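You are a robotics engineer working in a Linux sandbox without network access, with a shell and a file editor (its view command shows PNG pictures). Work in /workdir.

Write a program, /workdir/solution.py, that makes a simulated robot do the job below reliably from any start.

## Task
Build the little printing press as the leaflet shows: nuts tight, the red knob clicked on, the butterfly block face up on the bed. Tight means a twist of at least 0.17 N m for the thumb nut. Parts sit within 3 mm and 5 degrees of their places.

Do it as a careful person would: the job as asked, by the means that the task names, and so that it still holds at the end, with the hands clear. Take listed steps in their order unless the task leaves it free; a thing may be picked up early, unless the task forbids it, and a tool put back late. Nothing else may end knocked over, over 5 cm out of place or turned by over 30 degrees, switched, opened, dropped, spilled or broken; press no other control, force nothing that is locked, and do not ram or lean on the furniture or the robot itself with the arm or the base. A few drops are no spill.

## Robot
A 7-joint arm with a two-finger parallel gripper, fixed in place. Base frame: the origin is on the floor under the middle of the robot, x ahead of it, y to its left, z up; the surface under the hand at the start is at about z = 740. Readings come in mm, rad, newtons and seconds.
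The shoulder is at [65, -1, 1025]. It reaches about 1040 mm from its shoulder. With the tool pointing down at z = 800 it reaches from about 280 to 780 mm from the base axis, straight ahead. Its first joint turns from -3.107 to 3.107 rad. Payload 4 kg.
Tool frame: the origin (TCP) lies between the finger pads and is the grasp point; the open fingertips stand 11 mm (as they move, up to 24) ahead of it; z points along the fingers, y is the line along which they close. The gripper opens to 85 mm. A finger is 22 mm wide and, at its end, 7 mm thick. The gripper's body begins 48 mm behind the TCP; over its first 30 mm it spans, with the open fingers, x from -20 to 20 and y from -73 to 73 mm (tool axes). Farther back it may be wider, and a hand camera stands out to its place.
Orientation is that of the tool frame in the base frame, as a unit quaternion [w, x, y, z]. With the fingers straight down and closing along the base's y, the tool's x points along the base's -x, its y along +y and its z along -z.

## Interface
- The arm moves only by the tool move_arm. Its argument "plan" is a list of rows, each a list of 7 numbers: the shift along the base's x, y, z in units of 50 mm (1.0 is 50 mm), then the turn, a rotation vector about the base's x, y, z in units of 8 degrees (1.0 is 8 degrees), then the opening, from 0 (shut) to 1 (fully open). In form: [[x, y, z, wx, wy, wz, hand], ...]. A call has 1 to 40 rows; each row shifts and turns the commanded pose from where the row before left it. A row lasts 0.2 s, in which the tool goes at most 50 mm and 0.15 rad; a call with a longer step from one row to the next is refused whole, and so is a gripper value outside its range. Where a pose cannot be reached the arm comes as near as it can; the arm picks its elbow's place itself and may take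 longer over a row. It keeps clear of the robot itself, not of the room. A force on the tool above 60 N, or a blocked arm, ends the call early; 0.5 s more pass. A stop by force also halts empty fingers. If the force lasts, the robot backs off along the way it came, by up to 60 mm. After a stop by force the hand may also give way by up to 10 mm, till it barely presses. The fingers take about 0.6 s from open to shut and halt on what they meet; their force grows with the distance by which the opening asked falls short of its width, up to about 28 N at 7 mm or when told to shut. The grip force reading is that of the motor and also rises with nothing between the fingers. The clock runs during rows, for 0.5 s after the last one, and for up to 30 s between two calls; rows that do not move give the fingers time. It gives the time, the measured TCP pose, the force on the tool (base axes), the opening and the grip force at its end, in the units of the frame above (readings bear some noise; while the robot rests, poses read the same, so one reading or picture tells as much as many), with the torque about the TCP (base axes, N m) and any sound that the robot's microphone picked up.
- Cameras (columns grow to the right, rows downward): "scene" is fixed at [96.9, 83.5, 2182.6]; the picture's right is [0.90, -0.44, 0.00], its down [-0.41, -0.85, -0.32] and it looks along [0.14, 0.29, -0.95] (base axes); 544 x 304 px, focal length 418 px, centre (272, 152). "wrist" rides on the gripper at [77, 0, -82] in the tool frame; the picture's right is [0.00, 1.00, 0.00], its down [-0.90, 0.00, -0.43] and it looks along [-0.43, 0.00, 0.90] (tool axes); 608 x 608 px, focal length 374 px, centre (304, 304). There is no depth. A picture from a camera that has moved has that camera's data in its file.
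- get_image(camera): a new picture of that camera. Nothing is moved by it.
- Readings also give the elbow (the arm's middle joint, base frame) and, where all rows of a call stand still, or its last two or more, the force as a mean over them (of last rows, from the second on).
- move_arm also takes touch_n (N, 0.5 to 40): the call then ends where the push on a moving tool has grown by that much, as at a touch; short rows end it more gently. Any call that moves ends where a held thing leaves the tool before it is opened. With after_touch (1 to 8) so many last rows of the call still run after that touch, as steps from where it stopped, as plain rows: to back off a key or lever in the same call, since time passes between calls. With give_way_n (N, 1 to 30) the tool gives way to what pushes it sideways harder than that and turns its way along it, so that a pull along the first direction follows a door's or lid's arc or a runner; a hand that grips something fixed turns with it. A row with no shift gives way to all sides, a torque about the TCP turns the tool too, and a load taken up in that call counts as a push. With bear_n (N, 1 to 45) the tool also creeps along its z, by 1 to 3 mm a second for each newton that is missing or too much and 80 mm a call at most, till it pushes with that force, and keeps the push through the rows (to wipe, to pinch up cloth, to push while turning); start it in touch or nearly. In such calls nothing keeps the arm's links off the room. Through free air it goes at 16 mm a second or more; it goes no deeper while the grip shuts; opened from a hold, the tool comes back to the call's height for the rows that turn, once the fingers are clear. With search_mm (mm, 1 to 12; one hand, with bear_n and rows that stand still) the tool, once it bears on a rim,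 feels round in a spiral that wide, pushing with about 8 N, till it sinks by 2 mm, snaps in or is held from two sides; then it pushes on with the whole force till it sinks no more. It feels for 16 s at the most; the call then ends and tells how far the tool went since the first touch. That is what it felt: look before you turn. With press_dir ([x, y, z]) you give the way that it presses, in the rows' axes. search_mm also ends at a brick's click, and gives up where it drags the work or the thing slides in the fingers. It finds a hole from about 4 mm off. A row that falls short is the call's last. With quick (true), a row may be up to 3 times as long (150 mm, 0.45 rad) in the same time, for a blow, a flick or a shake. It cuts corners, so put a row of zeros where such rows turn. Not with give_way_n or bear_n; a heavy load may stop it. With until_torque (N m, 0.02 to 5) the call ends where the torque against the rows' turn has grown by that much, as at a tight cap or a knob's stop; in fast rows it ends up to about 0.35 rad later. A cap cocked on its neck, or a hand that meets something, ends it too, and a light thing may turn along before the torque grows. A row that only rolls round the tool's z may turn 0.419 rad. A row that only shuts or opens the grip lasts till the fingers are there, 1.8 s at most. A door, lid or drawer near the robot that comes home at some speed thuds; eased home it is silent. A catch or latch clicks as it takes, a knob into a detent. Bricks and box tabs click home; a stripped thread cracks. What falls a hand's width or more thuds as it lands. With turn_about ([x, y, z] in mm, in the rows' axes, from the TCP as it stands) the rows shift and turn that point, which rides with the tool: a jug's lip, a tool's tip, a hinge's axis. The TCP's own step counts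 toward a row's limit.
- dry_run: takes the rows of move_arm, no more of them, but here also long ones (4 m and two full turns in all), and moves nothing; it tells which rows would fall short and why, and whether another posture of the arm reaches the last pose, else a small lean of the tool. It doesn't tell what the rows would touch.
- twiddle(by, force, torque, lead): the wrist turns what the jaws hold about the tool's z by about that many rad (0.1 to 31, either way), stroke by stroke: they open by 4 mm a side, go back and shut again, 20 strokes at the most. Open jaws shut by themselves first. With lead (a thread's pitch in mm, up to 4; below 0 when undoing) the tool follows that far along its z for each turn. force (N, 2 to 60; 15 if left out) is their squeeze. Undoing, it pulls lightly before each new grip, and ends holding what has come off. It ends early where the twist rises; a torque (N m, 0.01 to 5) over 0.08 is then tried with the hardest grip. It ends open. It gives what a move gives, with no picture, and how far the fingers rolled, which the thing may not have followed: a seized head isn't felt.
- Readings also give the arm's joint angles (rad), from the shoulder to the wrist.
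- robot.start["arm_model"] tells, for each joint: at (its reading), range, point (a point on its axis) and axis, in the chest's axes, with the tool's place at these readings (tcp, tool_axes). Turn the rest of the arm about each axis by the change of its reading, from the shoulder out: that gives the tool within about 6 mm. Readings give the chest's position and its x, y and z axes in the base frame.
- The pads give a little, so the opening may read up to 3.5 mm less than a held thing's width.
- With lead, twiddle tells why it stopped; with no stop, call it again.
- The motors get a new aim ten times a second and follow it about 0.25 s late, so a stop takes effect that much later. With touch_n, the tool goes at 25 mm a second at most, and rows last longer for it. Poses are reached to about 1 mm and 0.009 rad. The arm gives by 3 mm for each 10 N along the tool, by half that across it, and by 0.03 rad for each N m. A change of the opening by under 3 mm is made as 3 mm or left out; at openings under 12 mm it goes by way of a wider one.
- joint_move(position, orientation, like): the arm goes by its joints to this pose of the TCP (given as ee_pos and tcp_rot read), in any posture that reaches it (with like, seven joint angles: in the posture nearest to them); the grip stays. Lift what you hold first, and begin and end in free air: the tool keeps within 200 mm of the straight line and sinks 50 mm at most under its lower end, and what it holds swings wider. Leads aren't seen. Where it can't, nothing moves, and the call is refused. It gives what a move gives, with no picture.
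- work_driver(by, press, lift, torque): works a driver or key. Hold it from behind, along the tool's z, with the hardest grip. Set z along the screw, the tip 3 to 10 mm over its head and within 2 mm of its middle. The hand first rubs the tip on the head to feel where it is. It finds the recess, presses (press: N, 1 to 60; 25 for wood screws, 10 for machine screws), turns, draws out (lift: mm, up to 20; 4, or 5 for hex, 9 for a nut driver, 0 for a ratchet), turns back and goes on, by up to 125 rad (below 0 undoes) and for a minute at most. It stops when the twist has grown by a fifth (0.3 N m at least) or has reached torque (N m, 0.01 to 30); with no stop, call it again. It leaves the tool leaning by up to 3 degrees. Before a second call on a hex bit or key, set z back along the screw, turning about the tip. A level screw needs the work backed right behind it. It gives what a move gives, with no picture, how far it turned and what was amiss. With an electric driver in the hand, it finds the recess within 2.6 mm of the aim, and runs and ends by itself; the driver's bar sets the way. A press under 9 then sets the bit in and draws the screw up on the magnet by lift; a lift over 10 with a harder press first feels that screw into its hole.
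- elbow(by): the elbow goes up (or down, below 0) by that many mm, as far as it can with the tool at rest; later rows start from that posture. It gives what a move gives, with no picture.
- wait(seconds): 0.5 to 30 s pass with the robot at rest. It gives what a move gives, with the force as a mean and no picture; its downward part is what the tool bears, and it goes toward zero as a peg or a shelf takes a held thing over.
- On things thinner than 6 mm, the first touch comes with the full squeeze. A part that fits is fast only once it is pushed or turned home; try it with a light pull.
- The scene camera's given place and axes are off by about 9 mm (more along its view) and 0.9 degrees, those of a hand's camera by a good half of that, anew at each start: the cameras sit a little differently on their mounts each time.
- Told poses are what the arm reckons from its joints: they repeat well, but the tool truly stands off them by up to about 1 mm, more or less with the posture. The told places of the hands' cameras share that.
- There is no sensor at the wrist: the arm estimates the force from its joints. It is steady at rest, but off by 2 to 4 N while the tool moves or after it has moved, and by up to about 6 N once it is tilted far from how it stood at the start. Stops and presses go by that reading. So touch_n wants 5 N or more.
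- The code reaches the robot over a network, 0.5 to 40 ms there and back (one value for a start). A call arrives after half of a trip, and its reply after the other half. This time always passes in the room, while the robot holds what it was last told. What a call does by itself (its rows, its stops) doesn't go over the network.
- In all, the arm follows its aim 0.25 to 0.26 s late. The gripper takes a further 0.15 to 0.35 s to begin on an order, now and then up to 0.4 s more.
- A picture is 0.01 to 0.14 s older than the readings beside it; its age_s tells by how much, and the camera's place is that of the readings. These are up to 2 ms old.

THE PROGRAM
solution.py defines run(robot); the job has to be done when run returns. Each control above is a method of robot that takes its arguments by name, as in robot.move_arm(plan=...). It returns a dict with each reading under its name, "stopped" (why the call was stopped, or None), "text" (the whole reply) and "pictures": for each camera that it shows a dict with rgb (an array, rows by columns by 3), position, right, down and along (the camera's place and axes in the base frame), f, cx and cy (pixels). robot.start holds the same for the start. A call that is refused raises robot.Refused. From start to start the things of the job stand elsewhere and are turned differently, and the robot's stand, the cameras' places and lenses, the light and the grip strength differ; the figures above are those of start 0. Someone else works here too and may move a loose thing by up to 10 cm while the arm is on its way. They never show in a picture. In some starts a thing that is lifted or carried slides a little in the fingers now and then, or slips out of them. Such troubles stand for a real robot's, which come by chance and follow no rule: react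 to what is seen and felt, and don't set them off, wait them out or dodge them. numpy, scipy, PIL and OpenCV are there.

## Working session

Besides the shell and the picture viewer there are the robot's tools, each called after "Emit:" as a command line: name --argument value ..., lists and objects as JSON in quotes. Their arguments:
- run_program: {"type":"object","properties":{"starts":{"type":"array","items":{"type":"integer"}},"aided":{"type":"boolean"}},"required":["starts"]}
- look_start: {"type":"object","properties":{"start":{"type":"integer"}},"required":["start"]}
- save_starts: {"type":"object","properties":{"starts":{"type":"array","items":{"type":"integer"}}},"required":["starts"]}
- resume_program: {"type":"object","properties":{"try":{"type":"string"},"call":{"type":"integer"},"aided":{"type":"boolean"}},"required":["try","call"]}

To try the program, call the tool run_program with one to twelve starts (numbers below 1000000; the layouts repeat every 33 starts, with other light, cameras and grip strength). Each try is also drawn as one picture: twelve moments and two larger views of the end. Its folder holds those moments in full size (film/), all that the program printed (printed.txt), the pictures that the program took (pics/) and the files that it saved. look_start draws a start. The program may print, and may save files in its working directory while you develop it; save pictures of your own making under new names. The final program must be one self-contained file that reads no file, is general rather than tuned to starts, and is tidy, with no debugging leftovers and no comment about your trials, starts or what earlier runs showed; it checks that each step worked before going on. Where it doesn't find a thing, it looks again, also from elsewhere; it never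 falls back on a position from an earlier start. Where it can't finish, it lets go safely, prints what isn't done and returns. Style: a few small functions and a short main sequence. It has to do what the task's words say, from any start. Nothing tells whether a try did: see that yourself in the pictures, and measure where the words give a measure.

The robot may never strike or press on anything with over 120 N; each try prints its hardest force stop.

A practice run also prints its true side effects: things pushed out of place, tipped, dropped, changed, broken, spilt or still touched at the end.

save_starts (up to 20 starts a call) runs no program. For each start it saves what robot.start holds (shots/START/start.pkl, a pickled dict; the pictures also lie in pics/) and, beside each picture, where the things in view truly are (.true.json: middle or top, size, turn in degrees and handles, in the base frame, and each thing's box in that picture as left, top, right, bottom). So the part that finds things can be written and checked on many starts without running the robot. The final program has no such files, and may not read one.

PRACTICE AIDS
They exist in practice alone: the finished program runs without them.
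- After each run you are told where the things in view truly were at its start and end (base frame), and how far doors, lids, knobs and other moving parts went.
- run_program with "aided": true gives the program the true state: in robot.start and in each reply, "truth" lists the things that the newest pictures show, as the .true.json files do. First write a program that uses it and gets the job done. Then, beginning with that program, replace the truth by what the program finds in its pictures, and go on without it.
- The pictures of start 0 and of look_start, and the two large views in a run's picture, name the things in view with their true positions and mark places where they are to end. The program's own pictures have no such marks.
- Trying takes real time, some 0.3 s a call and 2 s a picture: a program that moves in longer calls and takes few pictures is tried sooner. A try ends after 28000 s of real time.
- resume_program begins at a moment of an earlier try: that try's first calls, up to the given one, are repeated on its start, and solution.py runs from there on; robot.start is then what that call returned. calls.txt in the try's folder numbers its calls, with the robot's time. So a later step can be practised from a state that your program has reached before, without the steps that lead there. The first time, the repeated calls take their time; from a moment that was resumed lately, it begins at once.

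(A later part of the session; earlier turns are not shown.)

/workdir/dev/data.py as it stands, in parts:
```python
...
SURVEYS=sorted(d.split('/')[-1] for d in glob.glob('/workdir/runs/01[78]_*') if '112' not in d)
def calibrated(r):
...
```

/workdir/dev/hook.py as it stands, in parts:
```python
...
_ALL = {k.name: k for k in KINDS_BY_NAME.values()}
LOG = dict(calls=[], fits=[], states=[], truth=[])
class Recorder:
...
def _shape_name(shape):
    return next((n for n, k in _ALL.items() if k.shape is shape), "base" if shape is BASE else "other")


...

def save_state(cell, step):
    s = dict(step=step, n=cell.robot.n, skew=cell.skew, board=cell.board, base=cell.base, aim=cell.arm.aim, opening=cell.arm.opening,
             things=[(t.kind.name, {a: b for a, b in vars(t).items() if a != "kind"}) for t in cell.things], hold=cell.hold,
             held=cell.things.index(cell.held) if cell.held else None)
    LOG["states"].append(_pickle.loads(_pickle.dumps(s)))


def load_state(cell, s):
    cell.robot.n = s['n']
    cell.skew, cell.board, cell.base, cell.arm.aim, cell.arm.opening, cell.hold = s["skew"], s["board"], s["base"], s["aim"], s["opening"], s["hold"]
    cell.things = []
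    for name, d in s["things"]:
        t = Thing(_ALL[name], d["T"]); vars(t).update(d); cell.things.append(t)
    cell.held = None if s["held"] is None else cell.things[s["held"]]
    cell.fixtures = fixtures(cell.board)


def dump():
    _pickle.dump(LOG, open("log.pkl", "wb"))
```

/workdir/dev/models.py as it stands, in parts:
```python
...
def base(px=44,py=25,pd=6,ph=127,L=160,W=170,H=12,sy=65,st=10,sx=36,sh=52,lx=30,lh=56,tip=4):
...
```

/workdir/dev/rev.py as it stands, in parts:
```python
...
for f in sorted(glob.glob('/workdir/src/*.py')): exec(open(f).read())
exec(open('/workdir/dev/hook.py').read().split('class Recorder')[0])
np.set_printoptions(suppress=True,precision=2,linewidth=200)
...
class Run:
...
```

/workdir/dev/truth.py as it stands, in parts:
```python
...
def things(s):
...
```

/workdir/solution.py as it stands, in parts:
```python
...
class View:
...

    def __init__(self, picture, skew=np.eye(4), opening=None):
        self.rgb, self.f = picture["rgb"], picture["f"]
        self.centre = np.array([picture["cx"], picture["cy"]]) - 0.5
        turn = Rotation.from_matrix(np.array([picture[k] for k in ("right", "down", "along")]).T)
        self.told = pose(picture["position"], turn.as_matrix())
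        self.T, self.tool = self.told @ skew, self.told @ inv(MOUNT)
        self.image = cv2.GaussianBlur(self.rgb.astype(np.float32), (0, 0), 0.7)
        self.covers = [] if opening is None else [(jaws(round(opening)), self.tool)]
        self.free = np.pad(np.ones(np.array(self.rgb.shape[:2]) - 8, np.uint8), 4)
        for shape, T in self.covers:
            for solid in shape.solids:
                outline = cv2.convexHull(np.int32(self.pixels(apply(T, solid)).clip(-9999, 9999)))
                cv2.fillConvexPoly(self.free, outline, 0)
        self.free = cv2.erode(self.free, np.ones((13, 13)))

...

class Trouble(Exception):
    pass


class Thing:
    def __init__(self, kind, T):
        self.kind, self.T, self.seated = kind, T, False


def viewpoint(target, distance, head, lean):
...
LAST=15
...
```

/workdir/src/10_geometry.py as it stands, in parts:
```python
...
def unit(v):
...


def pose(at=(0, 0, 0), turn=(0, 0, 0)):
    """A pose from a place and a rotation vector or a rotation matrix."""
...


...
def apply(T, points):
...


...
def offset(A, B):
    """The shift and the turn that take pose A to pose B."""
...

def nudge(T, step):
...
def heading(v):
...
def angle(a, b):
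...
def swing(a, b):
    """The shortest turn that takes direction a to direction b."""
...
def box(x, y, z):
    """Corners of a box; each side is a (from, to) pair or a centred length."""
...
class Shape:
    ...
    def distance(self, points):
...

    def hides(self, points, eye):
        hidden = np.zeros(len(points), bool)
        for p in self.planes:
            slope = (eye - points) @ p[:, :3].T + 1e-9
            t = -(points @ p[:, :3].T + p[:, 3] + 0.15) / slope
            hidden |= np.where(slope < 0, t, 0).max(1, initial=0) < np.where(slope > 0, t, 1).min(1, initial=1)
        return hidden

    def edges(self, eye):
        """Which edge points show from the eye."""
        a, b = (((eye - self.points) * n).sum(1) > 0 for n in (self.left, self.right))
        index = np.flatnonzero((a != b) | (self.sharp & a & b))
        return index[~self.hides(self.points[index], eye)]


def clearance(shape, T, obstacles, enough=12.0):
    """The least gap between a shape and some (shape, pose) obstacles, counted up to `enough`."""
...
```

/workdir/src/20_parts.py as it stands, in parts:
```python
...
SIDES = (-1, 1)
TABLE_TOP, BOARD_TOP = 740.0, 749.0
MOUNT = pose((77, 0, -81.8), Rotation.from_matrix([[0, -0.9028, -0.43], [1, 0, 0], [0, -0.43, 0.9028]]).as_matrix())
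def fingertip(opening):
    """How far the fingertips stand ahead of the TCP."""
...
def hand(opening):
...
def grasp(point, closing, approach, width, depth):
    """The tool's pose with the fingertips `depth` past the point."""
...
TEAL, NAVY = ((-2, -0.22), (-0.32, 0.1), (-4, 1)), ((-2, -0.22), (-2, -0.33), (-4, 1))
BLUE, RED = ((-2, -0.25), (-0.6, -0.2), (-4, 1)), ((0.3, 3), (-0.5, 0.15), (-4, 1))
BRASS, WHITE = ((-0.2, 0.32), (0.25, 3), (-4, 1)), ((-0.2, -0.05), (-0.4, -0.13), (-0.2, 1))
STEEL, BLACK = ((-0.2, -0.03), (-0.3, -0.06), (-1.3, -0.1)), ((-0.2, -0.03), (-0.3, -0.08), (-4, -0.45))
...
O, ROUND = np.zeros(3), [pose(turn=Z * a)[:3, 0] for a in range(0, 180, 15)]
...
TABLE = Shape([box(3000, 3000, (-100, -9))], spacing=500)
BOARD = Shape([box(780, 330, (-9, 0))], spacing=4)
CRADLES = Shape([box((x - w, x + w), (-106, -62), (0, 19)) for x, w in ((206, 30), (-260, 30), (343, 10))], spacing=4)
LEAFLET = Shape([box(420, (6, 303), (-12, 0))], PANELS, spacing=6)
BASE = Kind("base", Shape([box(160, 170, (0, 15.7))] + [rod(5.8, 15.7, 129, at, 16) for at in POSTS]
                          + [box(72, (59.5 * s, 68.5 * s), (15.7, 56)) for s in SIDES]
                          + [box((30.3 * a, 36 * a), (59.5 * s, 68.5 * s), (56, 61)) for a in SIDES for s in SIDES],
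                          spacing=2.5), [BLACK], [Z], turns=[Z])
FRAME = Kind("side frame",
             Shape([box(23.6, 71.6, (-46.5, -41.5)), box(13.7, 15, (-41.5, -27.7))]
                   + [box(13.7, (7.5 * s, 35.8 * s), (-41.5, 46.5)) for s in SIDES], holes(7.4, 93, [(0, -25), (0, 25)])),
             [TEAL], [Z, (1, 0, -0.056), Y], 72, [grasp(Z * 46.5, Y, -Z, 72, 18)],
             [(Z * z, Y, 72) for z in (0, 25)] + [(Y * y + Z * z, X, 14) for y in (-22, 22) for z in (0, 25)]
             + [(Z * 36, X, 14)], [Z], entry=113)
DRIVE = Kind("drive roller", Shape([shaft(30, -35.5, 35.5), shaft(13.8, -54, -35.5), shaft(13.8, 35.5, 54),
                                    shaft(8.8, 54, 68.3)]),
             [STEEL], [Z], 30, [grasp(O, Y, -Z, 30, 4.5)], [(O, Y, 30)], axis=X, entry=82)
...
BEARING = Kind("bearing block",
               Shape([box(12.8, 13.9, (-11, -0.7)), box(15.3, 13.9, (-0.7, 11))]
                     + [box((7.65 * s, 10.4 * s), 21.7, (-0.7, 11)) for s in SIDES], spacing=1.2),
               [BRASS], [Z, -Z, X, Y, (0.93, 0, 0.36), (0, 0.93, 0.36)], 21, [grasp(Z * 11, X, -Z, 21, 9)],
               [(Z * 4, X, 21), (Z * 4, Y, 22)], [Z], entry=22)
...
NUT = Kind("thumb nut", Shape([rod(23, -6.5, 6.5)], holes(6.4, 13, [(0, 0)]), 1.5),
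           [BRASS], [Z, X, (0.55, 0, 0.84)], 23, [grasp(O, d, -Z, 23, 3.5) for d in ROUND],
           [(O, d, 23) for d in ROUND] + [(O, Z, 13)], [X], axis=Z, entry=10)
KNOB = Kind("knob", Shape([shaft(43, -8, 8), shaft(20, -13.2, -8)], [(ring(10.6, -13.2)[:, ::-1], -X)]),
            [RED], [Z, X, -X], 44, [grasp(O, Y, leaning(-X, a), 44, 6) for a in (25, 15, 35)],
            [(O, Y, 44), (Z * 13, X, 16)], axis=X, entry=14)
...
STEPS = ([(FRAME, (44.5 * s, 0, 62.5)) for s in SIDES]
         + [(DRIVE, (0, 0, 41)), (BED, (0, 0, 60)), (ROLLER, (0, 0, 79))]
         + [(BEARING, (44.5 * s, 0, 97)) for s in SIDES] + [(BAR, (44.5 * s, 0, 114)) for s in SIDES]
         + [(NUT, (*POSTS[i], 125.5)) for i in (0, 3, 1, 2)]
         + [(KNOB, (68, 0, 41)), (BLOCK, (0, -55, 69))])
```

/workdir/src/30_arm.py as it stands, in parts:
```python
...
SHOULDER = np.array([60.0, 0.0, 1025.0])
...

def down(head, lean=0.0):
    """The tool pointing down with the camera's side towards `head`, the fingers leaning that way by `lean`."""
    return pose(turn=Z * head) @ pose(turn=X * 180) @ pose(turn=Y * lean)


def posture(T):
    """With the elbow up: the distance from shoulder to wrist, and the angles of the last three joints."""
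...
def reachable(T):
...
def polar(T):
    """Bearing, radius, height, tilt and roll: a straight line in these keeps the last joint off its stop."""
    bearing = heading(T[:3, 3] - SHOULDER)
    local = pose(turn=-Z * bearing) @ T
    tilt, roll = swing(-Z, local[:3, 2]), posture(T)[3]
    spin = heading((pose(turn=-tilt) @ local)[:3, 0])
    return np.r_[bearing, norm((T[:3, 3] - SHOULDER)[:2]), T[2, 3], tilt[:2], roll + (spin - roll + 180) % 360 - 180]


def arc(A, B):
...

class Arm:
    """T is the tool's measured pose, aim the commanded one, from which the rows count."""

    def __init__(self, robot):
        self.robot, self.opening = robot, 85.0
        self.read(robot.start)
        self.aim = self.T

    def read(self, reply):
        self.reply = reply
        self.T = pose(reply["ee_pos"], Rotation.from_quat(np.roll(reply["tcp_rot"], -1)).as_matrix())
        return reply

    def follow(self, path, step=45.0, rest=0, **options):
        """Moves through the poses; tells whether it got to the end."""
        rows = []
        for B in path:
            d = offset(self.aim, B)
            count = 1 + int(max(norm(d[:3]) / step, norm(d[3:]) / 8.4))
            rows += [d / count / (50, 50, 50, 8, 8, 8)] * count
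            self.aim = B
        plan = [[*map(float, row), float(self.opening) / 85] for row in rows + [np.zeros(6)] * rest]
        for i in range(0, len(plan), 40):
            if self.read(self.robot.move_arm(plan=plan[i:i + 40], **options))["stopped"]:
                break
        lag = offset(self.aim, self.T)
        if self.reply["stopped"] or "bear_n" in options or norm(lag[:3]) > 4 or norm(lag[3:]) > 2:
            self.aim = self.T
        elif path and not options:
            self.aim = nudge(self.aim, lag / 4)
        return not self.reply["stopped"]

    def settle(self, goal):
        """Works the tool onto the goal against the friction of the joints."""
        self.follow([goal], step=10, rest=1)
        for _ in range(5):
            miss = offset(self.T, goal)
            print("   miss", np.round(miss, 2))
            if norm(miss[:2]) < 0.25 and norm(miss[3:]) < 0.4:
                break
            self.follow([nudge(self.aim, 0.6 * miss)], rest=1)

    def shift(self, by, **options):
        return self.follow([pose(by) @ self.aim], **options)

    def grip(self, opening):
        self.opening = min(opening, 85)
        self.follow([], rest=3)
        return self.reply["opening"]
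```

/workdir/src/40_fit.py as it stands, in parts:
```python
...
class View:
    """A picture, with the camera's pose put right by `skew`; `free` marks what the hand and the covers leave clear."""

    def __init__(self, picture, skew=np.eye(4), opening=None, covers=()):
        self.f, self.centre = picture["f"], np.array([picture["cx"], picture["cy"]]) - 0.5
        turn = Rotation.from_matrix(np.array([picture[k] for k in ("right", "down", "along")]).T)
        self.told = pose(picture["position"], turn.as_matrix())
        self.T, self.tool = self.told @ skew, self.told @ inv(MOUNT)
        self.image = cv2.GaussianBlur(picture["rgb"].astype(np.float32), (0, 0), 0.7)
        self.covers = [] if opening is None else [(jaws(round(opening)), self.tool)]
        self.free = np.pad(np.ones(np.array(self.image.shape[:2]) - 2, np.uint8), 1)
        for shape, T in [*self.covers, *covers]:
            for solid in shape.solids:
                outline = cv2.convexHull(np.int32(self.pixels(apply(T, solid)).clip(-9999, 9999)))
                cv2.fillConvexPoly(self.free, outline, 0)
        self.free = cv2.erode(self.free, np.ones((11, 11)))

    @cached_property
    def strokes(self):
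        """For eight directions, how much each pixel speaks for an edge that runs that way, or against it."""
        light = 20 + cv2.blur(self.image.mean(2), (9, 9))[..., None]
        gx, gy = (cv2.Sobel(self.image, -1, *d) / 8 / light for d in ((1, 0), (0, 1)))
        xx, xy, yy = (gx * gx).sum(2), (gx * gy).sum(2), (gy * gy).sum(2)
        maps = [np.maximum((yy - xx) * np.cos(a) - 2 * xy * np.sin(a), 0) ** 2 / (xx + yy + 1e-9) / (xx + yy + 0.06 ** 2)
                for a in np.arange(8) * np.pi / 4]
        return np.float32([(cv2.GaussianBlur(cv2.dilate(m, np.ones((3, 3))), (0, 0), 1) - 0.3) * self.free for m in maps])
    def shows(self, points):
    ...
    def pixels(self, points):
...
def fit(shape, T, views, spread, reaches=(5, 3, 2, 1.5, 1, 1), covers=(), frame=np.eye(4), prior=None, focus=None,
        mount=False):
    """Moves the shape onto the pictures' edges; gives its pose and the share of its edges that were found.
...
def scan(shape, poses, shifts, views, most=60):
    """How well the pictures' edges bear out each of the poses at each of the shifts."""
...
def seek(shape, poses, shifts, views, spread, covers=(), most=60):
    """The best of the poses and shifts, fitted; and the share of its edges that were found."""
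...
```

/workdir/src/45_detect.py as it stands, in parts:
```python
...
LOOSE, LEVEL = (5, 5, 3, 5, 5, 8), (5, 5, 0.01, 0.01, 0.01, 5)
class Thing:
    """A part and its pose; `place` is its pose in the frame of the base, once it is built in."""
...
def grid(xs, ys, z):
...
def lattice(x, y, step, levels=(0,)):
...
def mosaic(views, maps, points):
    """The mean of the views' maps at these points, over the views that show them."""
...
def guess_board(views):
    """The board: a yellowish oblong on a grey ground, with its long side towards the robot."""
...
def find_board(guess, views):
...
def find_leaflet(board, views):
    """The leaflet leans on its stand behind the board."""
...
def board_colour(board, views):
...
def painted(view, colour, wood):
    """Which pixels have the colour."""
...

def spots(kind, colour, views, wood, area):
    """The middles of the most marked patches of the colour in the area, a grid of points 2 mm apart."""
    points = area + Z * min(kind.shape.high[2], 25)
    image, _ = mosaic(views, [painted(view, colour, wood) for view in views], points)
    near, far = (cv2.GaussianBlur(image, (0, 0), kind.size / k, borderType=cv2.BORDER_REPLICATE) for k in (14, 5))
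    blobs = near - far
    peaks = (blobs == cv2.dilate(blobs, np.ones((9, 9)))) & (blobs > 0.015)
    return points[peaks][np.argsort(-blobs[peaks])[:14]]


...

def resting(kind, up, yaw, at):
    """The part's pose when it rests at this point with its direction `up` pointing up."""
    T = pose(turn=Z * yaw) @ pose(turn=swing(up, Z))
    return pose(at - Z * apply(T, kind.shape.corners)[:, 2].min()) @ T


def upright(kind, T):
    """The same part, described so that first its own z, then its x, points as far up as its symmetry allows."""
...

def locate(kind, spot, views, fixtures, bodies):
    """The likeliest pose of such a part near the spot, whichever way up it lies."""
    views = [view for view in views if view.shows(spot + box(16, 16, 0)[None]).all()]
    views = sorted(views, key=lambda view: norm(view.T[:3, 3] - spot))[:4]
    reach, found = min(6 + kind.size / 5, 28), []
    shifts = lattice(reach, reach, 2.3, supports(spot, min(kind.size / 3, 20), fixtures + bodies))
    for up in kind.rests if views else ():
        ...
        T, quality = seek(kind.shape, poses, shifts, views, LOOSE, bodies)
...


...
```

```bash
cd /workdir && python - <<'E'
s=open('src/10_geometry.py').read()
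a=s.index('    def hides('); b=s.index('    def edges(')
s=s[:a]+'''    def crossings(self, points, rays):
        """For each solid, after how many of their lengths the rays from the points enter it and leave it."""
        for p in self.planes:
            slope = rays @ p[:, :3].T + 1e-9
            t = -(points @ p[:, :3].T + p[:, 3] + 0.15) / slope
            yield np.where(slope < 0, t, 0).max(1, initial=0), np.where(slope > 0, t, 1).min(1, initial=1)

    def hides(self, points, eye):
        return np.any([enter < leave for enter, leave in self.crossings(points, eye - points)], axis=0)

'''+s[b:]
s+='''

def relief(points, obstacles, ceiling=900.0):
    """The points, set down from the ceiling on whatever lies under them."""
    above = points.reshape(-1, 3) * (1, 1, 0) + Z * ceiling
    fall = np.ones(len(above))
    for shape, T in obstacles:
        corners = apply(T, shape.corners)
        near = ((above > corners.min(0)) & (above < corners.max(0)))[:, :2].all(1)
        for enter, leave in shape.crossings(apply(inv(T), above[near]), -ceiling * T[2, :3]):
            fall[near] = np.minimum(fall[near], np.where(enter < leave, enter, 1))
    return (above - ceiling * fall[:, None] * Z).reshape(points.shape)
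'''
s=s.replace("np.where(slope < 0, t, 0).max(1, initial=0), np.where(slope > 0, t, 1).min(1, initial=1)","np.where(slope < 0, t, 0).max(1, initial=0), np.where(slope > 0, t, 1).min(1, initial=1)")
open('src/10_geometry.py','w').write(s)

s=open('src/40_fit.py').read()
s=s.replace('`free` marks what the hand and the covers leave clear.','`free` marks what the hand leaves clear.')
s=s.replace("opening=None, covers=()):","opening=None):")
a=s.index("        self.free = np.pad("); b=s.index("    @cached_property")
s=s[:a]+'''        self.free = np.pad(self.beside(self.covers)[4:-4, 4:-4], 4)

    def beside(self, bodies):
        """Which pixels show none of the bodies."""
        clear = np.ones(self.image.shape[:2], np.uint8)
        for shape, T in bodies:
            for solid in shape.solids:
                cv2.fillConvexPoly(clear, cv2.convexHull(np.int32(self.pixels(apply(T, solid)).clip(-9999, 9999))), 0)
        return cv2.erode(clear, np.ones((11, 11)))

'''+s[b:]
open('src/40_fit.py','w').write(s)

s=open('src/45_detect.py').read()
a=s.index('def spots('); b=s.index('def resting(')
s=s[:a]+'''def spots(kind, colour, views, wood, area, known=()):
    """The middles of the most marked patches of the colour in the area, a grid of points 2 mm apart."""
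    points = area + Z * min(kind.shape.high[2], 25)
    image, _ = mosaic(views, [painted(view, colour, wood) * view.beside(known) for view in views], points)
    near, far = (cv2.GaussianBlur(image, (0, 0), kind.size / k, borderType=cv2.BORDER_REPLICATE) for k in (14, 5))
    blobs = near - far
    peaks = (blobs == cv2.dilate(blobs, np.ones((9, 9)))) & (blobs > 0.015)
    return points[peaks][np.argsort(-blobs[peaks])[:14]]


def supports(spot, reach, obstacles):
    """The heights at which a thing near the spot may lie or lean."""
    tops = np.unique(relief(spot + lattice(reach, reach, reach / 2), obstacles)[:, 2].round())[:3]
    return np.r_[tops, (tops[1:] + tops[:-1]) / 2]


'''+s[b:s.index('def locate(')]+'''def sighting(kind, T, quality, views):
    merit = quality ** 2 * scan(kind.shape, [T], O[None], views, 999)[0, 0] * len(views) ** 0.5
    return Thing(kind, upright(kind, T), quality, merit)


def locate(kind, spot, views, ground, bodies):
    """For each way up that such a part may lie near the spot, its likeliest pose."""
    views = [view for view in views if view.shows(spot + box(16, 16, 0)[None]).all()]
    views = sorted(views, key=lambda view: norm(view.T[:3, 3] - spot)
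                   + 999 * any(s.hides(apply(inv(T), [spot]), apply(inv(T), view.T[:3, 3]))[0] for s, T in bodies))[:4]
    reach = min(6 + kind.size / 5, 28)
    shifts = lattice(reach, reach, 2.3, supports(spot, min(kind.size / 3, 20), ground + bodies))
    for up in kind.rests if views else ():
        count = 1 if kind.axis is not None and abs(kind.axis @ up) > 0.99 else int(10 + 0.7 * kind.size)
        poses = [resting(kind, up, 360 * i / count, spot * (1, 1, 0)) for i in range(count)]
        yield sighting(kind, *seek(kind.shape, poses, shifts, views, LOOSE, bodies), views)


def solids(things):
    return [(thing.kind.shape, thing.T) for thing in things]


def choose(sightings, wanted, bodies):
    """The best sightings of the wanted parts, of which no two overlap."""
    chosen = []
    for thing in sorted(sightings, key=lambda thing: -thing.merit):
        if (thing.quality > 0.45 and sum(t.kind is thing.kind for t in chosen) < wanted.count(thing.kind)
                and clearance(thing.kind.shape, thing.T, bodies + solids(chosen), 0) > -2.5):
            chosen.append(thing)
    return chosen


def find_parts(wanted, views, wood, area, ground, leaflet, known):
    """Tries the kinds of each colour at the patches of that colour, till all are clearly seen."""
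    found = []
    for colour in (TEAL, NAVY, WHITE, RED, BLUE, STEEL, BRASS):
        missing = [k for i, k in enumerate(wanted)
                   if colour in k.colours and wanted[:i].count(k) >= sum(t.kind is k for t in found)]
        if not missing:
            continue
        alike = leaflet + solids(t for t in known + found if colour in t.kind.colours)
        bodies, sightings, chosen = solids(known + found), [], []
        for spot in spots(min(missing, key=lambda k: k.size), colour, views, wood, area, alike):
            if all(shape.distance(apply(inv(T), [spot])) > 3 for shape, T in solids(found + chosen)):
                sightings += [t for kind in dict.fromkeys(missing) for t in locate(kind, spot, views, ground, bodies)]
                chosen = choose(sightings, missing, bodies)
            if sum(thing.quality > 0.6 and thing.merit > 35 for thing in chosen) == len(missing):
                break
        found += chosen
    return found
'''
open('src/45_detect.py','w').write(s)
s=open('src/20_parts.py').read()
s=s.replace("spacing=2.5), [BLACK], [Z], turns=[Z])","spacing=2.5), [BLACK, STEEL], [Z], turns=[Z])")
open('src/20_parts.py','w').write(s)

s=open('src/30_arm.py').read()
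s=s.replace('''def down(head''','''class Trouble(Exception):
    pass


def bearing(point):
    return heading(point - SHOULDER)


def down(head''')
s=s.replace('''    bearing = heading(T[:3, 3] - SHOULDER)
    local = pose(turn=-Z * bearing) @ T''','''    local = pose(turn=-Z * bearing(T[:3, 3])) @ T''')
s=s.replace("    return np.r_[bearing, norm((T[:3, 3] - SHOULDER)[:2]), T[2, 3], tilt[:2], roll + (spin - roll + 180) % 360 - 180]",
"    radius = norm((T[:3, 3] - SHOULDER)[:2])\n    return np.r_[bearing(T[:3, 3]), radius, T[2, 3], tilt[:2], roll + (spin - roll + 180) % 360 - 180]")
a=s.index('class Arm:')
s=s[:a]+'''class Arm:
    """T is the tool's measured pose, aim the commanded one, from which the rows count."""

    def __init__(self, robot):
        self.robot, self.opening = robot, 85.0
        self.read(robot.start)
        self.aim = self.T

    def read(self, reply):
        self.reply = reply
        self.T = pose(reply["ee_pos"], Rotation.from_quat(np.roll(reply["tcp_rot"], -1)).as_matrix())
        return reply

    def follow(self, path, step=40.0, rest=0, **options):
        """Moves through the poses. Tells whether a touch that was asked for ended the move."""
        rows = []
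        for B in path:
            d = offset(self.aim, B)
            count = 1 + int(max(norm(d[:3]) / step, norm(d[3:]) / 8.4))
            rows += [d / count / (50, 50, 50, 8, 8, 8)] * count
            self.aim = B
        plan = [[*map(float, row), float(self.opening) / 85] for row in rows + [np.zeros(6)] * rest]
        for i in range(0, len(plan), 40):
            stopped = self.read(self.robot.move_arm(plan=plan[i:i + 40], **options))["stopped"]
            if stopped:
                break
        lag = offset(self.aim, self.T)
        short = norm(lag[:3]) > 5 or norm(lag[3:]) > 3
        if stopped or short:
            self.aim = self.T
        elif path and not options:
            self.aim = nudge(self.aim, lag / 4)
        if "as much as was asked" not in (stopped or "") and (stopped or short):
            raise Trouble(f"the arm didn't get to its aim ({stopped})")
        return bool(stopped)

    def shift(self, by, **options):
        return self.follow([pose(by) @ self.aim], **options)

    def grip(self, opening):
        self.opening = min(opening, 85)
        self.follow([], rest=3)
        return self.reply["opening"]

    def wound(self):
        """Whether the arm has got into a posture in which a joint may run into its stop."""
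        return abs(self.reply["joint angles"][2]) > 1.0 or abs(self.reply["joint angles"][4]) > 2.2

    def unwind(self, T):
        like = np.radians([bearing(T[:3, 3]), 20, 0, 85, 0, 80, posture(T)[3]])
        turn = np.roll(Rotation.from_matrix(T[:3, :3]).as_quat(), 1)
        self.read(self.robot.joint_move(position=T[:3, 3].tolist(), orientation=turn.tolist(), like=like.tolist()))
        self.aim = self.T
'''
open('src/30_arm.py','w').write(s)
E
cat > src/50_cell.py <<'E'
# ---------------------------------------------------------------- the work place

CRUISE = 897.0
CLOSE_IN = (14, 10, 8, 6, 4, 3, 2, 2, 1.5, 1, 1, 1)
ROUND_THE_BASE = ((260, -140, 0), (230, -90, -15), (300, -45, 20), (230, 0, -15), (300, 45, 20), (230, 90, -15), (260, 140, 0))


def viewpoint(target, distance, head, lean):
    """The tool's pose that shows the target in the part of the picture that the fingers leave free."""
    camera = down(head, lean) @ MOUNT
    return pose(target - apply(camera, distance * unit(np.array([0, -0.15, 1])))) @ down(head, lean)


class Cell:
    """The arm, its camera, and what is known of the things on the table."""

    def __init__(self, robot):
        self.robot, self.arm, self.skew = robot, Arm(robot), np.eye(4)
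        self.board, self.wood, self.base = None, None, None
        self.ground, self.leaflet, self.things = [], [], []
        self.held, self.hold = None, None

    def bodies(self, but=None):
        return solids(thing for thing in [self.base, *self.things] if thing and thing is not but)

    def loose(self):
        return [thing for thing in self.things if thing.place is None]

    def room(self, tool, opening, but=None, enough=12.0):
        return clearance(hand(round(opening)), tool, self.ground + self.leaflet + self.bodies(but), enough)

    def set_board(self, T):
        self.board, self.ground = T, [(shape, T) for shape in (TABLE, BOARD, CRADLES)]

    def set_base(self, T):
        for thing in self.things:
            if thing.place is not None:
                thing.T = T @ inv(self.base.T) @ thing.T
        self.base.T = T

    def raised(self, T, level=CRUISE):
        """The pose lifted till the hand and what it holds pass over everything, and drawn in to stay within reach."""
        points = hand(round(self.arm.reply["opening"])).corners
        if self.held:
            points = np.r_[points, apply(self.hold, self.held.kind.shape.corners)]
        T = pose(Z * max(0, level - apply(T, points)[:, 2].min())) @ T
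        while posture(T)[0] > 723.5:
            T = pose(-3 * unit((T[:3, 3] - SHOULDER) * (1, 1, 0))) @ T
        return T

    def travel(self, goal):
        """Up, over and slowly down."""
        arm, over = self.arm, self.raised(goal)
        if arm.wound():
            arm.follow([self.raised(arm.aim, CRUISE + 90)])
            arm.unwind(self.raised(goal, CRUISE + 90))
        up = self.raised(arm.aim)
        arm.follow([up] + arc(up, over), rest=2 * np.allclose(over, goal))
        if not np.allclose(over, goal):
            arm.follow([goal], step=13, rest=2)

    def snap(self):
        picture = self.robot.get_image(camera="wrist")["pictures"]["wrist"]
        return View(picture, self.skew, self.arm.reply["opening"])

    def look(self, target, distance, turn=0, lean=0):
        """A picture of the target, from as near the wished turn and lean as the arm gets."""
        choices = product(range(-90, 91, 15), range(-20, 51, 5), (0, 40, 80))
        for dt, dl, dd in sorted(choices, key=lambda d: abs(d[0]) + 2 * abs(d[1]) + d[2]):
            T = viewpoint(target, distance + dd, bearing(target) + turn + dt, lean + dl)
            if reachable(T) and self.room(T, 85, enough=20) >= 20:
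                self.travel(T)
                return self.snap()
        raise Trouble("a place can't be looked at")

    def sweep(self, turn=0):
        """Pictures of the whole board and the table round it."""
        row = range(-360, 361, 180)
        places = [(x, -100, 0) for x in row] + [(x, 110, 0) for x in row[::-1]]
        return [self.look(apply(self.board, at), 330, turn, 10) for at in places]

    def area(self):
        """Points on whatever a loose part may lie on."""
        points = apply(self.board, grid(np.arange(-500, 500, 2), np.arange(-204, 280, 2), 0))
        return relief(points, self.ground + solids(thing for thing in [self.base, *self.things] if thing))

    def find_base(self, views):
        seen = [thing for spot in spots(BASE, BLACK, views, self.wood, self.area()[20:190, 90:-90])[:3]
                for thing in locate(BASE, spot, views, self.ground[:2], [])]
        if max((thing.quality for thing in seen), default=0) < 0.35:
            raise Trouble("the base wasn't found")
        return max(seen, key=lambda thing: thing.merit)

    def explore(self):
        """Finds the board, the base and the leaflet, and how the camera sits on its mount."""
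        pictures = self.robot.start["pictures"]
        self.set_board(guess_board([View(pictures["scene"]), View(pictures["wrist"], opening=85)]))
        views = self.sweep()
        self.set_board(find_board(self.board, views))
        self.wood, self.leaflet = board_colour(self.board, views), [(LEAFLET, find_leaflet(self.board, views))]
        self.base = self.find_base(views)
        views += [self.look(apply(self.base.T, Z * 60), *how) for how in ROUND_THE_BASE]
        level = resting(BASE, Z, heading(self.base.T[:3, 0]), self.base.T[:3, 3] * (1, 1, 0) + Z * BOARD_TOP)
        self.base.T, quality = fit(BASE.shape, level, views, (20, 20, 0.01, 0.01, 0.01, 10), CLOSE_IN, mount=True)
        note("calibration", round(quality, 2))
        if quality < 0.55:
            raise Trouble("the base wasn't seen well")
        self.skew = inv(views[0].told) @ views[0].T
        self.set_board(find_board(self.board, views[:10]))
        self.leaflet = [(LEAFLET, find_leaflet(self.board, views[:10]))]
        return views

    def take_stock(self, views):
        """Finds the parts that are not yet built in."""
        self.things = [thing for thing in self.things if thing.place is not None]
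        wanted = [kind for kind, _ in STEPS[len(self.things):]]
        self.things += find_parts(wanted, views, self.wood, self.area(), self.ground, self.leaflet, [self.base] + self.things)
        note("found", len(self.things))

    def survey(self, turn):
        views = self.sweep(turn)
        T, quality = fit(BASE.shape, self.base.T, views, LEVEL, covers=self.bodies(self.base))
        if quality < 0.5:
            self.things, old = [thing for thing in self.things if thing.place is not None], self.base.T
            T = max((self.find_base(views).T @ turn for turn in BASE.turns), key=lambda U: U[:3, 0] @ old[:3, 0])
        self.set_base(T)
        self.take_stock(views)
E
cat > src/60_plan.py <<'E'
# ---------------------------------------------------------------- choosing grasps


def back(tool, distance):
    return tool @ pose(-Z * distance)


def opening_for(width):
    return min(width + 14, 85)


def within_reach(tool):
    return tool[2, 2] < -0.45 and reachable(tool) and reachable(back(tool, 45))


def leeway(cell, thing, tool, width, spare):
    """How much room the hand has, up to 6 mm, to come in `spare` wider and shut; below zero where it can't."""
    if not within_reach(tool) or cell.room(tool, width, thing, 1) < 0.8:
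        return -1
    others = cell.bodies(thing) + cell.leaflet + cell.ground[2:]
    return min(clearance(hand(min(width + spare, 85)), back(tool, d), others, 7.5) for d in (0, 20, 45)) - 1.5


def way_in(kind, base):
    """The direction from which a part goes into its place."""
    return base[:3, 0] if kind is KNOB else Z


def ways_to_build(cell, kind, grip, goal):
    """The poses in which the part fills its place and that the arm reaches with this grasp."""
    spins = [pose(turn=Z * a) for a in range(0, 360, 30)] if kind.axis is Z else kind.turns
    hover = pose(way_in(kind, goal) * (kind.entry + 20))
    targets = [goal @ spin for spin in spins if spin[2, 2] > 0]
    return [T for T in targets if within_reach(T @ grip) and reachable(hover @ T @ grip)]


def plan_build(cell, thing, goal):
    """The best grasp that takes the part from where it is into its place, and the pose that it gets there."""
    kind, options = thing.kind, []
    for grip in kind.grasps if thing.T[2, 2] > 0.995 else ():
        targets = ways_to_build(cell, kind, grip, goal)
        room = leeway(cell, thing, thing.T @ grip, kind.grip, 14) if targets else -1
        if room > 0:
            target = min(targets, key=lambda T: abs(posture(T @ grip)[3]))
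            if cell.room(target @ grip, kind.grip + 6, thing, 1) > 0:
                cost = abs(posture(target @ grip)[3]) / 60 + abs(posture(thing.T @ grip)[3]) / 100 - room
                options.append((cost, grip, target))
    return min(options, key=lambda option: option[0])[1:] if options else None


def free_spots(cell, thing):
    """The places on the board with most room round them, at an easy reach."""
    points = apply(cell.board, lattice(350, 130, 20) + Z * 8)
    gaps = [np.min([norm(points[:, None, :2] - apply(T, shape.probes[::3])[:, :2], axis=2).min(1),
                    np.maximum(shape.distance(apply(inv(T), points)), 0) * 3], axis=0)
            for shape, T in cell.bodies(thing) + cell.ground[2:]]
    gap = np.min([gaps[0] - 40, *gaps], axis=0)
    score = np.minimum(gap, 80) - np.maximum(abs(norm((points - SHOULDER)[:, :2], axis=1) - 520) - 80, 0) / 2
    for _ in range(5):
        best = points[score.argmax()]
        score[norm(points - best, axis=1) < 60] = -999
        yield best - Z * 8


def pinches(thing):
    """All grasps by which the part might be taken where it lies, each with its width and its drawbacks."""
    for point, closing, width in thing.kind.pinches:
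        up = thing.T[2, :3]
        if abs(up @ closing) < 0.45:
            straight = unit(closing * (up @ closing) - up)
            for side, lean in product(SIDES, range(-60, 61, 5)):
                approach = apply(pose(turn=closing * lean), straight)
                if within_reach(thing.T @ grasp(point, closing * side, approach, width, 0)):
                    for depth, aside in product((12, 8, 5, 3, 1, -1), (0, -3, 3, -6, 6)):
                        cost = abs(lean) / 10 + abs(aside) / 3 + 0.8 * max(6 - depth, 0) + 10 * abs(up @ closing)
                        yield grasp(point, closing * side, approach, width, depth) @ pose(X * aside), width, cost + norm(point) / 20


def floor(cell, thing):
    """The lowest that the ground is round the part."""
    return relief(thing.T[:3, 3] + lattice(15, 15, 15), cell.ground[:2])[:, 2].min()


def plan_shift(cell, thing):
    """A grasp, its width, and a free place to set the part down at, as near the right way up as can be."""
    kind, options, ground = thing.kind, [], floor(cell, thing)
    rests = [resting(kind, up, 0, O) for up in np.r_[np.eye(3), -np.eye(3)]]
    for grip, width, cost in pinches(thing):
        corners = apply(grip, hand(width).corners)
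        if apply(thing.T, corners)[:, 2].min() > ground + 1:
            for rest in rests:
                drop = max(1.2 - apply(rest, corners)[:, 2].min(), 0)
                if abs(rest[2, :3] @ grip[:3, 1]) < 0.1 and rest[2, :3] @ grip[:3, 2] < -0.45 and drop < 3.5:
                    options.append((cost + drop + 100 * (1 - rest[2, 2]), grip, width, pose(Z * drop) @ rest))
    places = list(free_spots(cell, thing))
    for _, grip, width, rest in sorted(options, key=lambda option: option[0])[:1500]:
        if leeway(cell, thing, thing.T @ grip, width, 14) > 0:
            for at, yaw in product(places, sorted(range(-180, 180, 30), key=abs)):
                T = pose(at, Z * (bearing(at) + yaw - heading((rest @ grip)[:3, 0]))) @ rest
                if (within_reach(T @ grip) and clearance(kind.shape, T, cell.bodies(thing) + cell.ground[2:], 25) >= 25
                        and leeway(cell, thing, T @ grip, width, 14) > 4):
                    return grip, width, T
    return None
E
cat > src/70_skills.py <<'E'
# ---------------------------------------------------------------- taking and placing


def examine(cell, thing):
    """Looks at a part from close by, and sets its pose level where it lies level."""
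    kind, spot, others = thing.kind, thing.T[:3, 3], cell.bodies(thing)
    views = [cell.look(spot, 160 + kind.size, turn) for turn in (-50, 50)]
    rivals = {t.kind for t in cell.loose() if t.kind.colours[0] == kind.colours[0]}
    seen = [t for rival in rivals for t in locate(rival, spot, views, cell.ground, others)]
    seen.append(sighting(kind, *fit(kind.shape, thing.T, views, LOOSE, covers=others), views))
    best = max(seen, key=lambda t: t.merit)
    note("examine", kind.name, best.kind.name, round(best.quality, 2), round(best.merit), np.round(offset(thing.T, best.T)[:3], 1), round(angle(best.T[:3, 2], Z)))
    if best.kind is not kind or best.quality < 0.5:
        raise Trouble(f"the {kind.name} is no longer where it was")
    T, up = best.T, max(kind.rests[:4], key=lambda up: best.T[2, :3] @ up)
    if abs(up).max() > 0.99 and angle(T[:3, :3] @ up, Z) < 5:
        T = nudge(T, np.r_[O, swing(T[:3, :3] @ up, Z)])
        rise = np.array([TABLE_TOP, BOARD_TOP]) - apply(T, kind.shape.corners)[:, 2].min()
        if abs(rise).min() < 3.5:
            T = fit(kind.shape, pose(Z * min(rise, key=abs)) @ T, views, LEVEL, (2, 1.5, 1, 1), others)[0]
        if kind is NUT and up[2] > 0:
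            T = T @ pose(turn=Z * heading((inv(T) @ cell.board)[:3, 0]))
    thing.T = T


def take(cell, thing, grip, width):
    """Grasps the part, after a last look at it, and lifts it."""
    arm, name = cell.arm, thing.kind.name
    arm.opening = opening_for(width)
    cell.travel(back(thing.T @ grip, 45))
    T, quality = fit(thing.kind.shape, thing.T, [cell.snap()], (3, 3, 0.02, 0.02, 0.02, 0.02 if thing.kind is NUT else 3), covers=cell.bodies(thing))
    note("last look", round(quality, 2), np.round(offset(thing.T, T), 1))
    if quality < 0.4:
        raise Trouble(f"the {name} is no longer where it was")
    thing.T, tool = T, T @ grip
    arm.follow([back(tool, 42)], step=13)
    if arm.follow([tool], touch_n=8) and norm(offset(arm.T, tool)[:3]) > 2:
        arm.follow([back(tool, 45)], step=13)
        raise Trouble(f"the fingers met something at the {name}")
    if not -4.5 < arm.grip(0) - width < 2.5:
        note("opening", arm.reply["opening"])
        arm.grip(opening_for(width))
        arm.follow([back(tool, 45)], step=13)
        raise Trouble(f"the fingers missed the {name}")
    cell.held, cell.hold, cell.width = thing, inv(arm.T) @ T, width
    cell.hold[1, 3] = inv(grip)[1, 3]
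    arm.shift(Z * 25, step=10)


def see_held(cell, view):
    """Finds how the part sits in the fingers. A small part's depth there doesn't show, and is taken on trust."""
    kind, T = cell.held.kind, view.tool @ cell.hold
    if cell.arm.reply["opening"] < cell.width - 6:
        raise Trouble(f"the {kind.name} has slipped out")
    spread = (2, 0.3, 0.05 if kind.size < 100 else 0.5, 0.2, 0.6, 0.2)
    U, quality = fit(kind.shape, T, [view], spread, (8, 6, 4, 3, 2, 1.5, 1, 1), frame=view.tool)
    note("held", round(quality, 2), np.round(offset(cell.hold, inv(view.tool) @ U), 1), cell.arm.reply["opening"])
    cell.held.T, cell.hold = U, inv(view.tool) @ U
    return quality


def see_base(cell, view, site):
    T, quality = fit(BASE.shape, cell.base.T, [view], (4, 4, 0.02, 0.01, 0.01, 0.5), covers=cell.bodies(cell.base), focus=site)
    note("base", round(quality, 2), np.round(offset(cell.base.T, T)[[0, 1, 5]], 1))
    if quality < 0.3:
        raise Trouble("the base is no longer where it was")
    cell.set_base(T)


def guide_for(cell, kind, place):
    """The built-in part that a bearing or the knob has to fit."""
    guides = [t for t in cell.things if t.kind is {BEARING: FRAME, KNOB: DRIVE}.get(kind)]
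    return min(guides, key=lambda t: norm(offset(t.place, place)[:3]), default=None)


def sight(cell, place):
    """From a picture of the held part and the press: the tool's pose with the part in its place."""
    view, kind = cell.snap(), cell.held.kind
    see_held(cell, view)
    see_base(cell, view, (cell.base.T @ place)[:3, 3] + Z * (kind.entry + kind.shape.low[2]) * (kind is not KNOB))
    goal, guide = cell.base.T @ place, guide_for(cell, kind, place)
    if guide:
        nominal = cell.base.T @ guide.place
        if kind is BEARING:
            guide.T, quality = fit(FRAME.shape, nominal, [view], (1, 1, 0.02, 0.02, 0.02, 1), covers=cell.bodies(guide), focus=goal[:3, 3])
        note("guide", np.round(offset(guide.place, inv(cell.base.T) @ guide.T), 1))
        goal = guide.T @ inv(nominal) @ goal
    return goal @ inv(cell.hold)


def release(cell):
    arm = cell.arm
    cell.held.T = arm.T @ cell.hold
    arm.grip(cell.width + 6)
    cell.held = None
    arm.follow([back(arm.aim, 45)], step=13, rest=1)


def set_down(cell, T):
    arm = cell.arm
    cell.travel(pose(Z * 30) @ T @ inv(cell.hold))
    see_held(cell, cell.snap())
    arm.follow([pose(Z * 25) @ T @ inv(cell.hold), pose(Z * -0.5) @ T @ inv(cell.hold)], touch_n=6)
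    release(cell)


def rub(arm, way, radius):
    """Rubs the held part round in a spiral while it bears lightly on the rim of its place."""
    centre, u = pose(-way) @ arm.T, unit(np.cross(way, (1, 0, 1)))
    spiral = [pose(apply(pose(turn=way * a), u) * radius * min(a / 540, 1)) @ centre for a in range(60, 901, 60)]
    arm.follow(spiral + [centre])


def insert(cell, place, enough):
    """Brings the held part to within `enough` of its place; where it catches, looks again and feels for the way."""
    arm, kind = cell.arm, cell.held.kind
    way, left = way_in(kind, cell.base.T), kind.entry
    cell.travel(pose(way * (kind.entry + 20)) @ cell.base.T @ place @ inv(cell.hold))
    for attempt in range(6):
        tool = sight(cell, place)
        arm.follow([pose(way * (left + 3)) @ tool], step=5, rest=1)
        for radius in (0.8 + 0.3 * attempt, 0):
            arm.shift(way * (way @ offset(arm.T, tool)[:3] - 1), touch_n=7)
            left = way @ offset(tool, arm.T)[:3]
            note("insert", kind.name, attempt, radius, "left", round(left, 1), np.round(offset(tool, arm.T), 1), arm.reply["contact_force"])
            if left < enough:
                return tool
            if radius:
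                rub(arm, way, radius)
        if left > kind.entry + 1:
            cell.hold = inv(arm.T) @ pose(way * (kind.entry - left)) @ arm.T @ cell.hold
        arm.shift(way * 2)
    raise Trouble(f"the {kind.name} doesn't go into its place")


def tighten(cell):
    arm = cell.arm
    for _ in range(3):
        reply = arm.read(cell.robot.twiddle(by=31, lead=1, torque=0.22))
        note("twiddle", reply["stopped"], reply["text"].split("\n")[12:], reply["ee_pos"], reply["moment"])
        arm.aim, arm.opening = arm.T, reply["opening"]
        if reply["fingers rolled"] < 30 or NOT_TIGHT:
            return


def click_on(cell, tool):
    arm, way = cell.arm, cell.base.T[:3, 0]
    for force in (15, 25, 35):
        arm.shift(way * (way @ offset(arm.T, tool)[:3] - 4), touch_n=force)
        note("push", force, round(way @ offset(tool, arm.T)[:3], 1), arm.reply["contact_force"], arm.reply["text"].split("\n")[11:])
        if "click" in arm.reply["text"]:
            break
    arm.follow([tool], step=2, rest=1)
    note("pull", round(way @ offset(tool, arm.T)[:3], 1), arm.reply["contact_force"])


def check(cell, thing, place):
    view = cell.snap()
    see_base(cell, view, thing.T[:3, 3])
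    thing.T, quality = fit(thing.kind.shape, cell.base.T @ place, [view], (2, 2, 0.5, 1, 1, 2), covers=cell.bodies(thing))
    note("SEATED", thing.kind.name, np.round(offset(place, inv(cell.base.T) @ thing.T), 1), round(quality, 2))
    thing.place = place


def fetch(cell, kind, at):
    """Takes such a part by a grasp that will put it in its place, after moving or turning it where it has to be."""
    for _ in range(5):
        goal = cell.base.T @ pose(at)
        parts = [thing for thing in cell.loose() if thing.kind is kind]
        if not parts:
            raise Trouble(f"no {kind.name} was found")
        thing = min(parts, key=lambda t: norm(t.T[:3, 3] - goal[:3, 3]))
        examine(cell, thing)
        plan = plan_build(cell, thing, goal)
        if plan:
            take(cell, thing, plan[0], kind.grip)
            return thing, inv(cell.base.T) @ plan[1]
        plan = plan_shift(cell, thing)
        if not plan:
            raise Trouble(f"the {kind.name} can't be taken")
        note("shift", kind.name, plan[1], round(angle(plan[2][:3, 2], Z)), round(angle((thing.T @ plan[0])[:3, 2], -Z)), round(angle((plan[2] @ plan[0])[:3, 2], -Z)))
        take(cell, thing, *plan[:2])
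        set_down(cell, plan[2])
    raise Trouble(f"the {kind.name} can't be brought to hand")


def build(cell, kind, at):
    if kind is KNOB:
        roller = guide_for(cell, kind, pose(at))
        side = heading(cell.base.T[:3, 0]) - bearing(roller.T[:3, 3])
        views = [cell.look(apply(cell.base.T, at), 190, (side + turn + 180) % 360 - 180) for turn in (-35, 35)]
        cell.set_base(fit(BASE.shape, cell.base.T, views, LEVEL, covers=cell.bodies(cell.base))[0])
        roller.T, quality = fit(DRIVE.shape, cell.base.T @ roller.place, views, (1, 1, 1, 0.01, 0.01, 0.01), covers=cell.bodies(roller), focus=apply(cell.base.T, at))
        note("stub", round(quality, 2), np.round(offset(roller.place, inv(cell.base.T) @ roller.T), 1))
    thing, place = fetch(cell, kind, at)
    tool = insert(cell, place, {NUT: 8, KNOB: 10}.get(kind, 2.5))
    if kind is NUT:
        tighten(cell)
    if kind is KNOB:
        click_on(cell, tool)
    release(cell)
    check(cell, thing, place)


def recover(cell, turn):
    """Puts down what is still in the fingers, and looks everything over."""
    arm = cell.arm
    if cell.held and arm.grip(0) > cell.width - 6:
        thing = cell.held
        arm.shift(way_in(thing.kind, cell.base.T) * (thing.kind.entry + 10), step=10)
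        grip = inv(cell.hold)
        for at, yaw in product(free_spots(cell, thing), sorted(range(-180, 180, 30), key=abs)):
            rest = resting(thing.kind, max(np.r_[np.eye(3), -np.eye(3)], key=lambda up: (arm.T @ cell.hold)[2, :3] @ up), 0, O)
            T = pose(at, Z * (bearing(at) + yaw - heading((rest @ grip)[:3, 0]))) @ rest
            if leeway(cell, thing, pose(Z * 3) @ T @ grip, cell.width, 14) > 0:
                set_down(cell, T)
                break
    cell.held, arm.opening = None, 85
    cell.survey(turn)


def front(cell, views):
    """The base serves either way round. The knob goes to the side with the yellow splash, if the arm reaches there."""
    def merit(T):
        splash = apply(T, grid(np.arange(45, 60), np.arange(-82, -70), 15.7))
        knob = T @ pose(dict(STEPS)[KNOB])
        return (any(ways_to_build(cell, KNOB, grip, knob) for grip in KNOB.grasps)
                + mosaic(views, [painted(view, BRASS, cell.wood) for view in views], splash)[0].mean())
    return max((cell.base.T @ turn for turn in BASE.turns), key=merit)
E
cat > dev/m_full.py <<'E'


def run(robot):
    cell = Cell(Recorder(robot))
    try:
        views = cell.explore()
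        cell.base.T = front(cell, views)
        cell.take_stock(views)
        del views
        for i, (kind, at) in list(enumerate(STEPS))[:LAST]:
            for attempt in range(4):
                save_state(cell, i)
                try:
                    if attempt:
                        recover(cell, (0, 35, -35)[attempt % 3])
                    build(cell, kind, at)
                    break
                except Trouble as why:
                    note("TROUBLE", i, why); print(i, why)
            else:
                break
        save_state(cell, 99)
        cell.look(apply(cell.base.T, Z * 60), 260)
    except Exception:
        note(_tb.format_exc()); print(_tb.format_exc()[-500:])
    dump()
E
python - <<'E'
s=open('/workdir/dev/hook.py').read()
a=s.index('def save_state'); 
s=s[:a]+'''def save_state(cell, step):
    s = dict(step=step, n=cell.robot.n, skew=cell.skew, board=cell.board, base=cell.base.T, aim=cell.arm.aim, opening=cell.arm.opening, wood=cell.wood,
             leaflet=cell.leaflet[0][1], things=[(t.kind.name, t.T, t.place) for t in cell.things])
    LOG["states"].append(_pickle.loads(_pickle.dumps(s)))


def load_state(cell, s):
    cell.skew, cell.base, cell.wood, cell.leaflet = s["skew"], Thing(BASE, s["base"]), s["wood"], [(LEAFLET, s["leaflet"])]
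    cell.arm.aim, cell.arm.opening = s["aim"], s["opening"]
    cell.set_board(s["board"])
    cell.things = []
    for name, T, place in s["things"]:
        cell.things.append(Thing(_ALL[name], T)); cell.things[-1].place = place


def note(*a):
    last = next((c for c in LOG["calls"][::-1] if "time_s" in c[3]), (0, 0, 0, dict(time_s=0)))
    LOG.setdefault("notes", []).append(f"{len(LOG['calls'])} t{last[3]['time_s']:.0f} " + " ".join(str(x) for x in a))


def dump():
    _pickle.dump(LOG, open("log.pkl", "wb"))
    open("notes.txt", "w").write("\\n".join(LOG.get("notes", [])) + "\\n")


np.set_printoptions(suppress=True, linewidth=200)
NOT_TIGHT = False
'''
s=s.replace('"base" if shape is BASE else','"base" if shape is BASE.shape else')
open('/workdir/dev/hook.py','w').write(s)
E
cat > dev/t_plan.py <<'E'
exec(open('/workdir/dev/data.py').read())
import time
def note(*a): pass
def fake(r):
    T,E,V=calibrated(r); B,L,F=pickle.load(open(r.dir+'/found.pkl','rb'))
    cell=Cell.__new__(Cell); cell.base=Thing(BASE,T); cell.set_board(B); cell.leaflet=[(LEAFLET,L)]; cell.held=None
    cell.things=[Thing(_ALL[n],U) for n,U in F]
    for t in cell.things:
        k,U=t.kind,t.T; up=max(k.rests[:4],key=lambda u:U[2,:3]@u)
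        if abs(up).max()>.99 and angle(U[:3,:3]@up,Z)<7:
            U=nudge(U,np.r_[O,swing(U[:3,:3]@up,Z)]); rise=np.array([740,749])-apply(U,k.shape.corners)[:,2].min()
            if k is KNOB: U[2,3]=781
            elif abs(rise).min()<3.5: U=pose(Z*min(rise,key=abs))@U
            if k is NUT and up[2]>0: U=U@pose(turn=Z*heading((inv(U)@B)[:3,0]))
        t.T=U
    return cell
if __name__=='__main__':
  for name in SURVEYS[int(sys.argv[1])::2]:
    cell=fake(Run(name)); out=[]; t0=time.time()
    for kind,at in STEPS:
        goal=cell.base.T@pose(at)
        th=min((t for t in cell.loose() if t.kind is kind),key=lambda t:norm(t.T[:3,3]-goal[:3,3]))
        for i in range(4):
            p=plan_build(cell,th,goal)
            if p: break
            t1=time.time(); q=plan_shift(cell,th)
            out.append(f"{kind.name[:7]} tilt{angle(th.T[:3,2],Z):.0f} r{norm((th.T[:3,3]-SHOULDER)[:2]):.0f} ")
            if not q: out[-1]+=f'NONE {apply(inv(cell.board),th.T[:3,3]).round()}'; break
            g=q[0]; out[-1]+=f"w{q[1]} lean{angle((th.T@g)[:3,2],-Z):.0f}/{angle((q[2]@g)[:3,2],-Z):.0f} ->{angle(q[2][:3,2],Z):.0f} d{fingertip(q[1])-inv(g)[2,3]:.0f} a{inv(g)[0,3]:.0f} ({time.time()-t1:.0f}s)"
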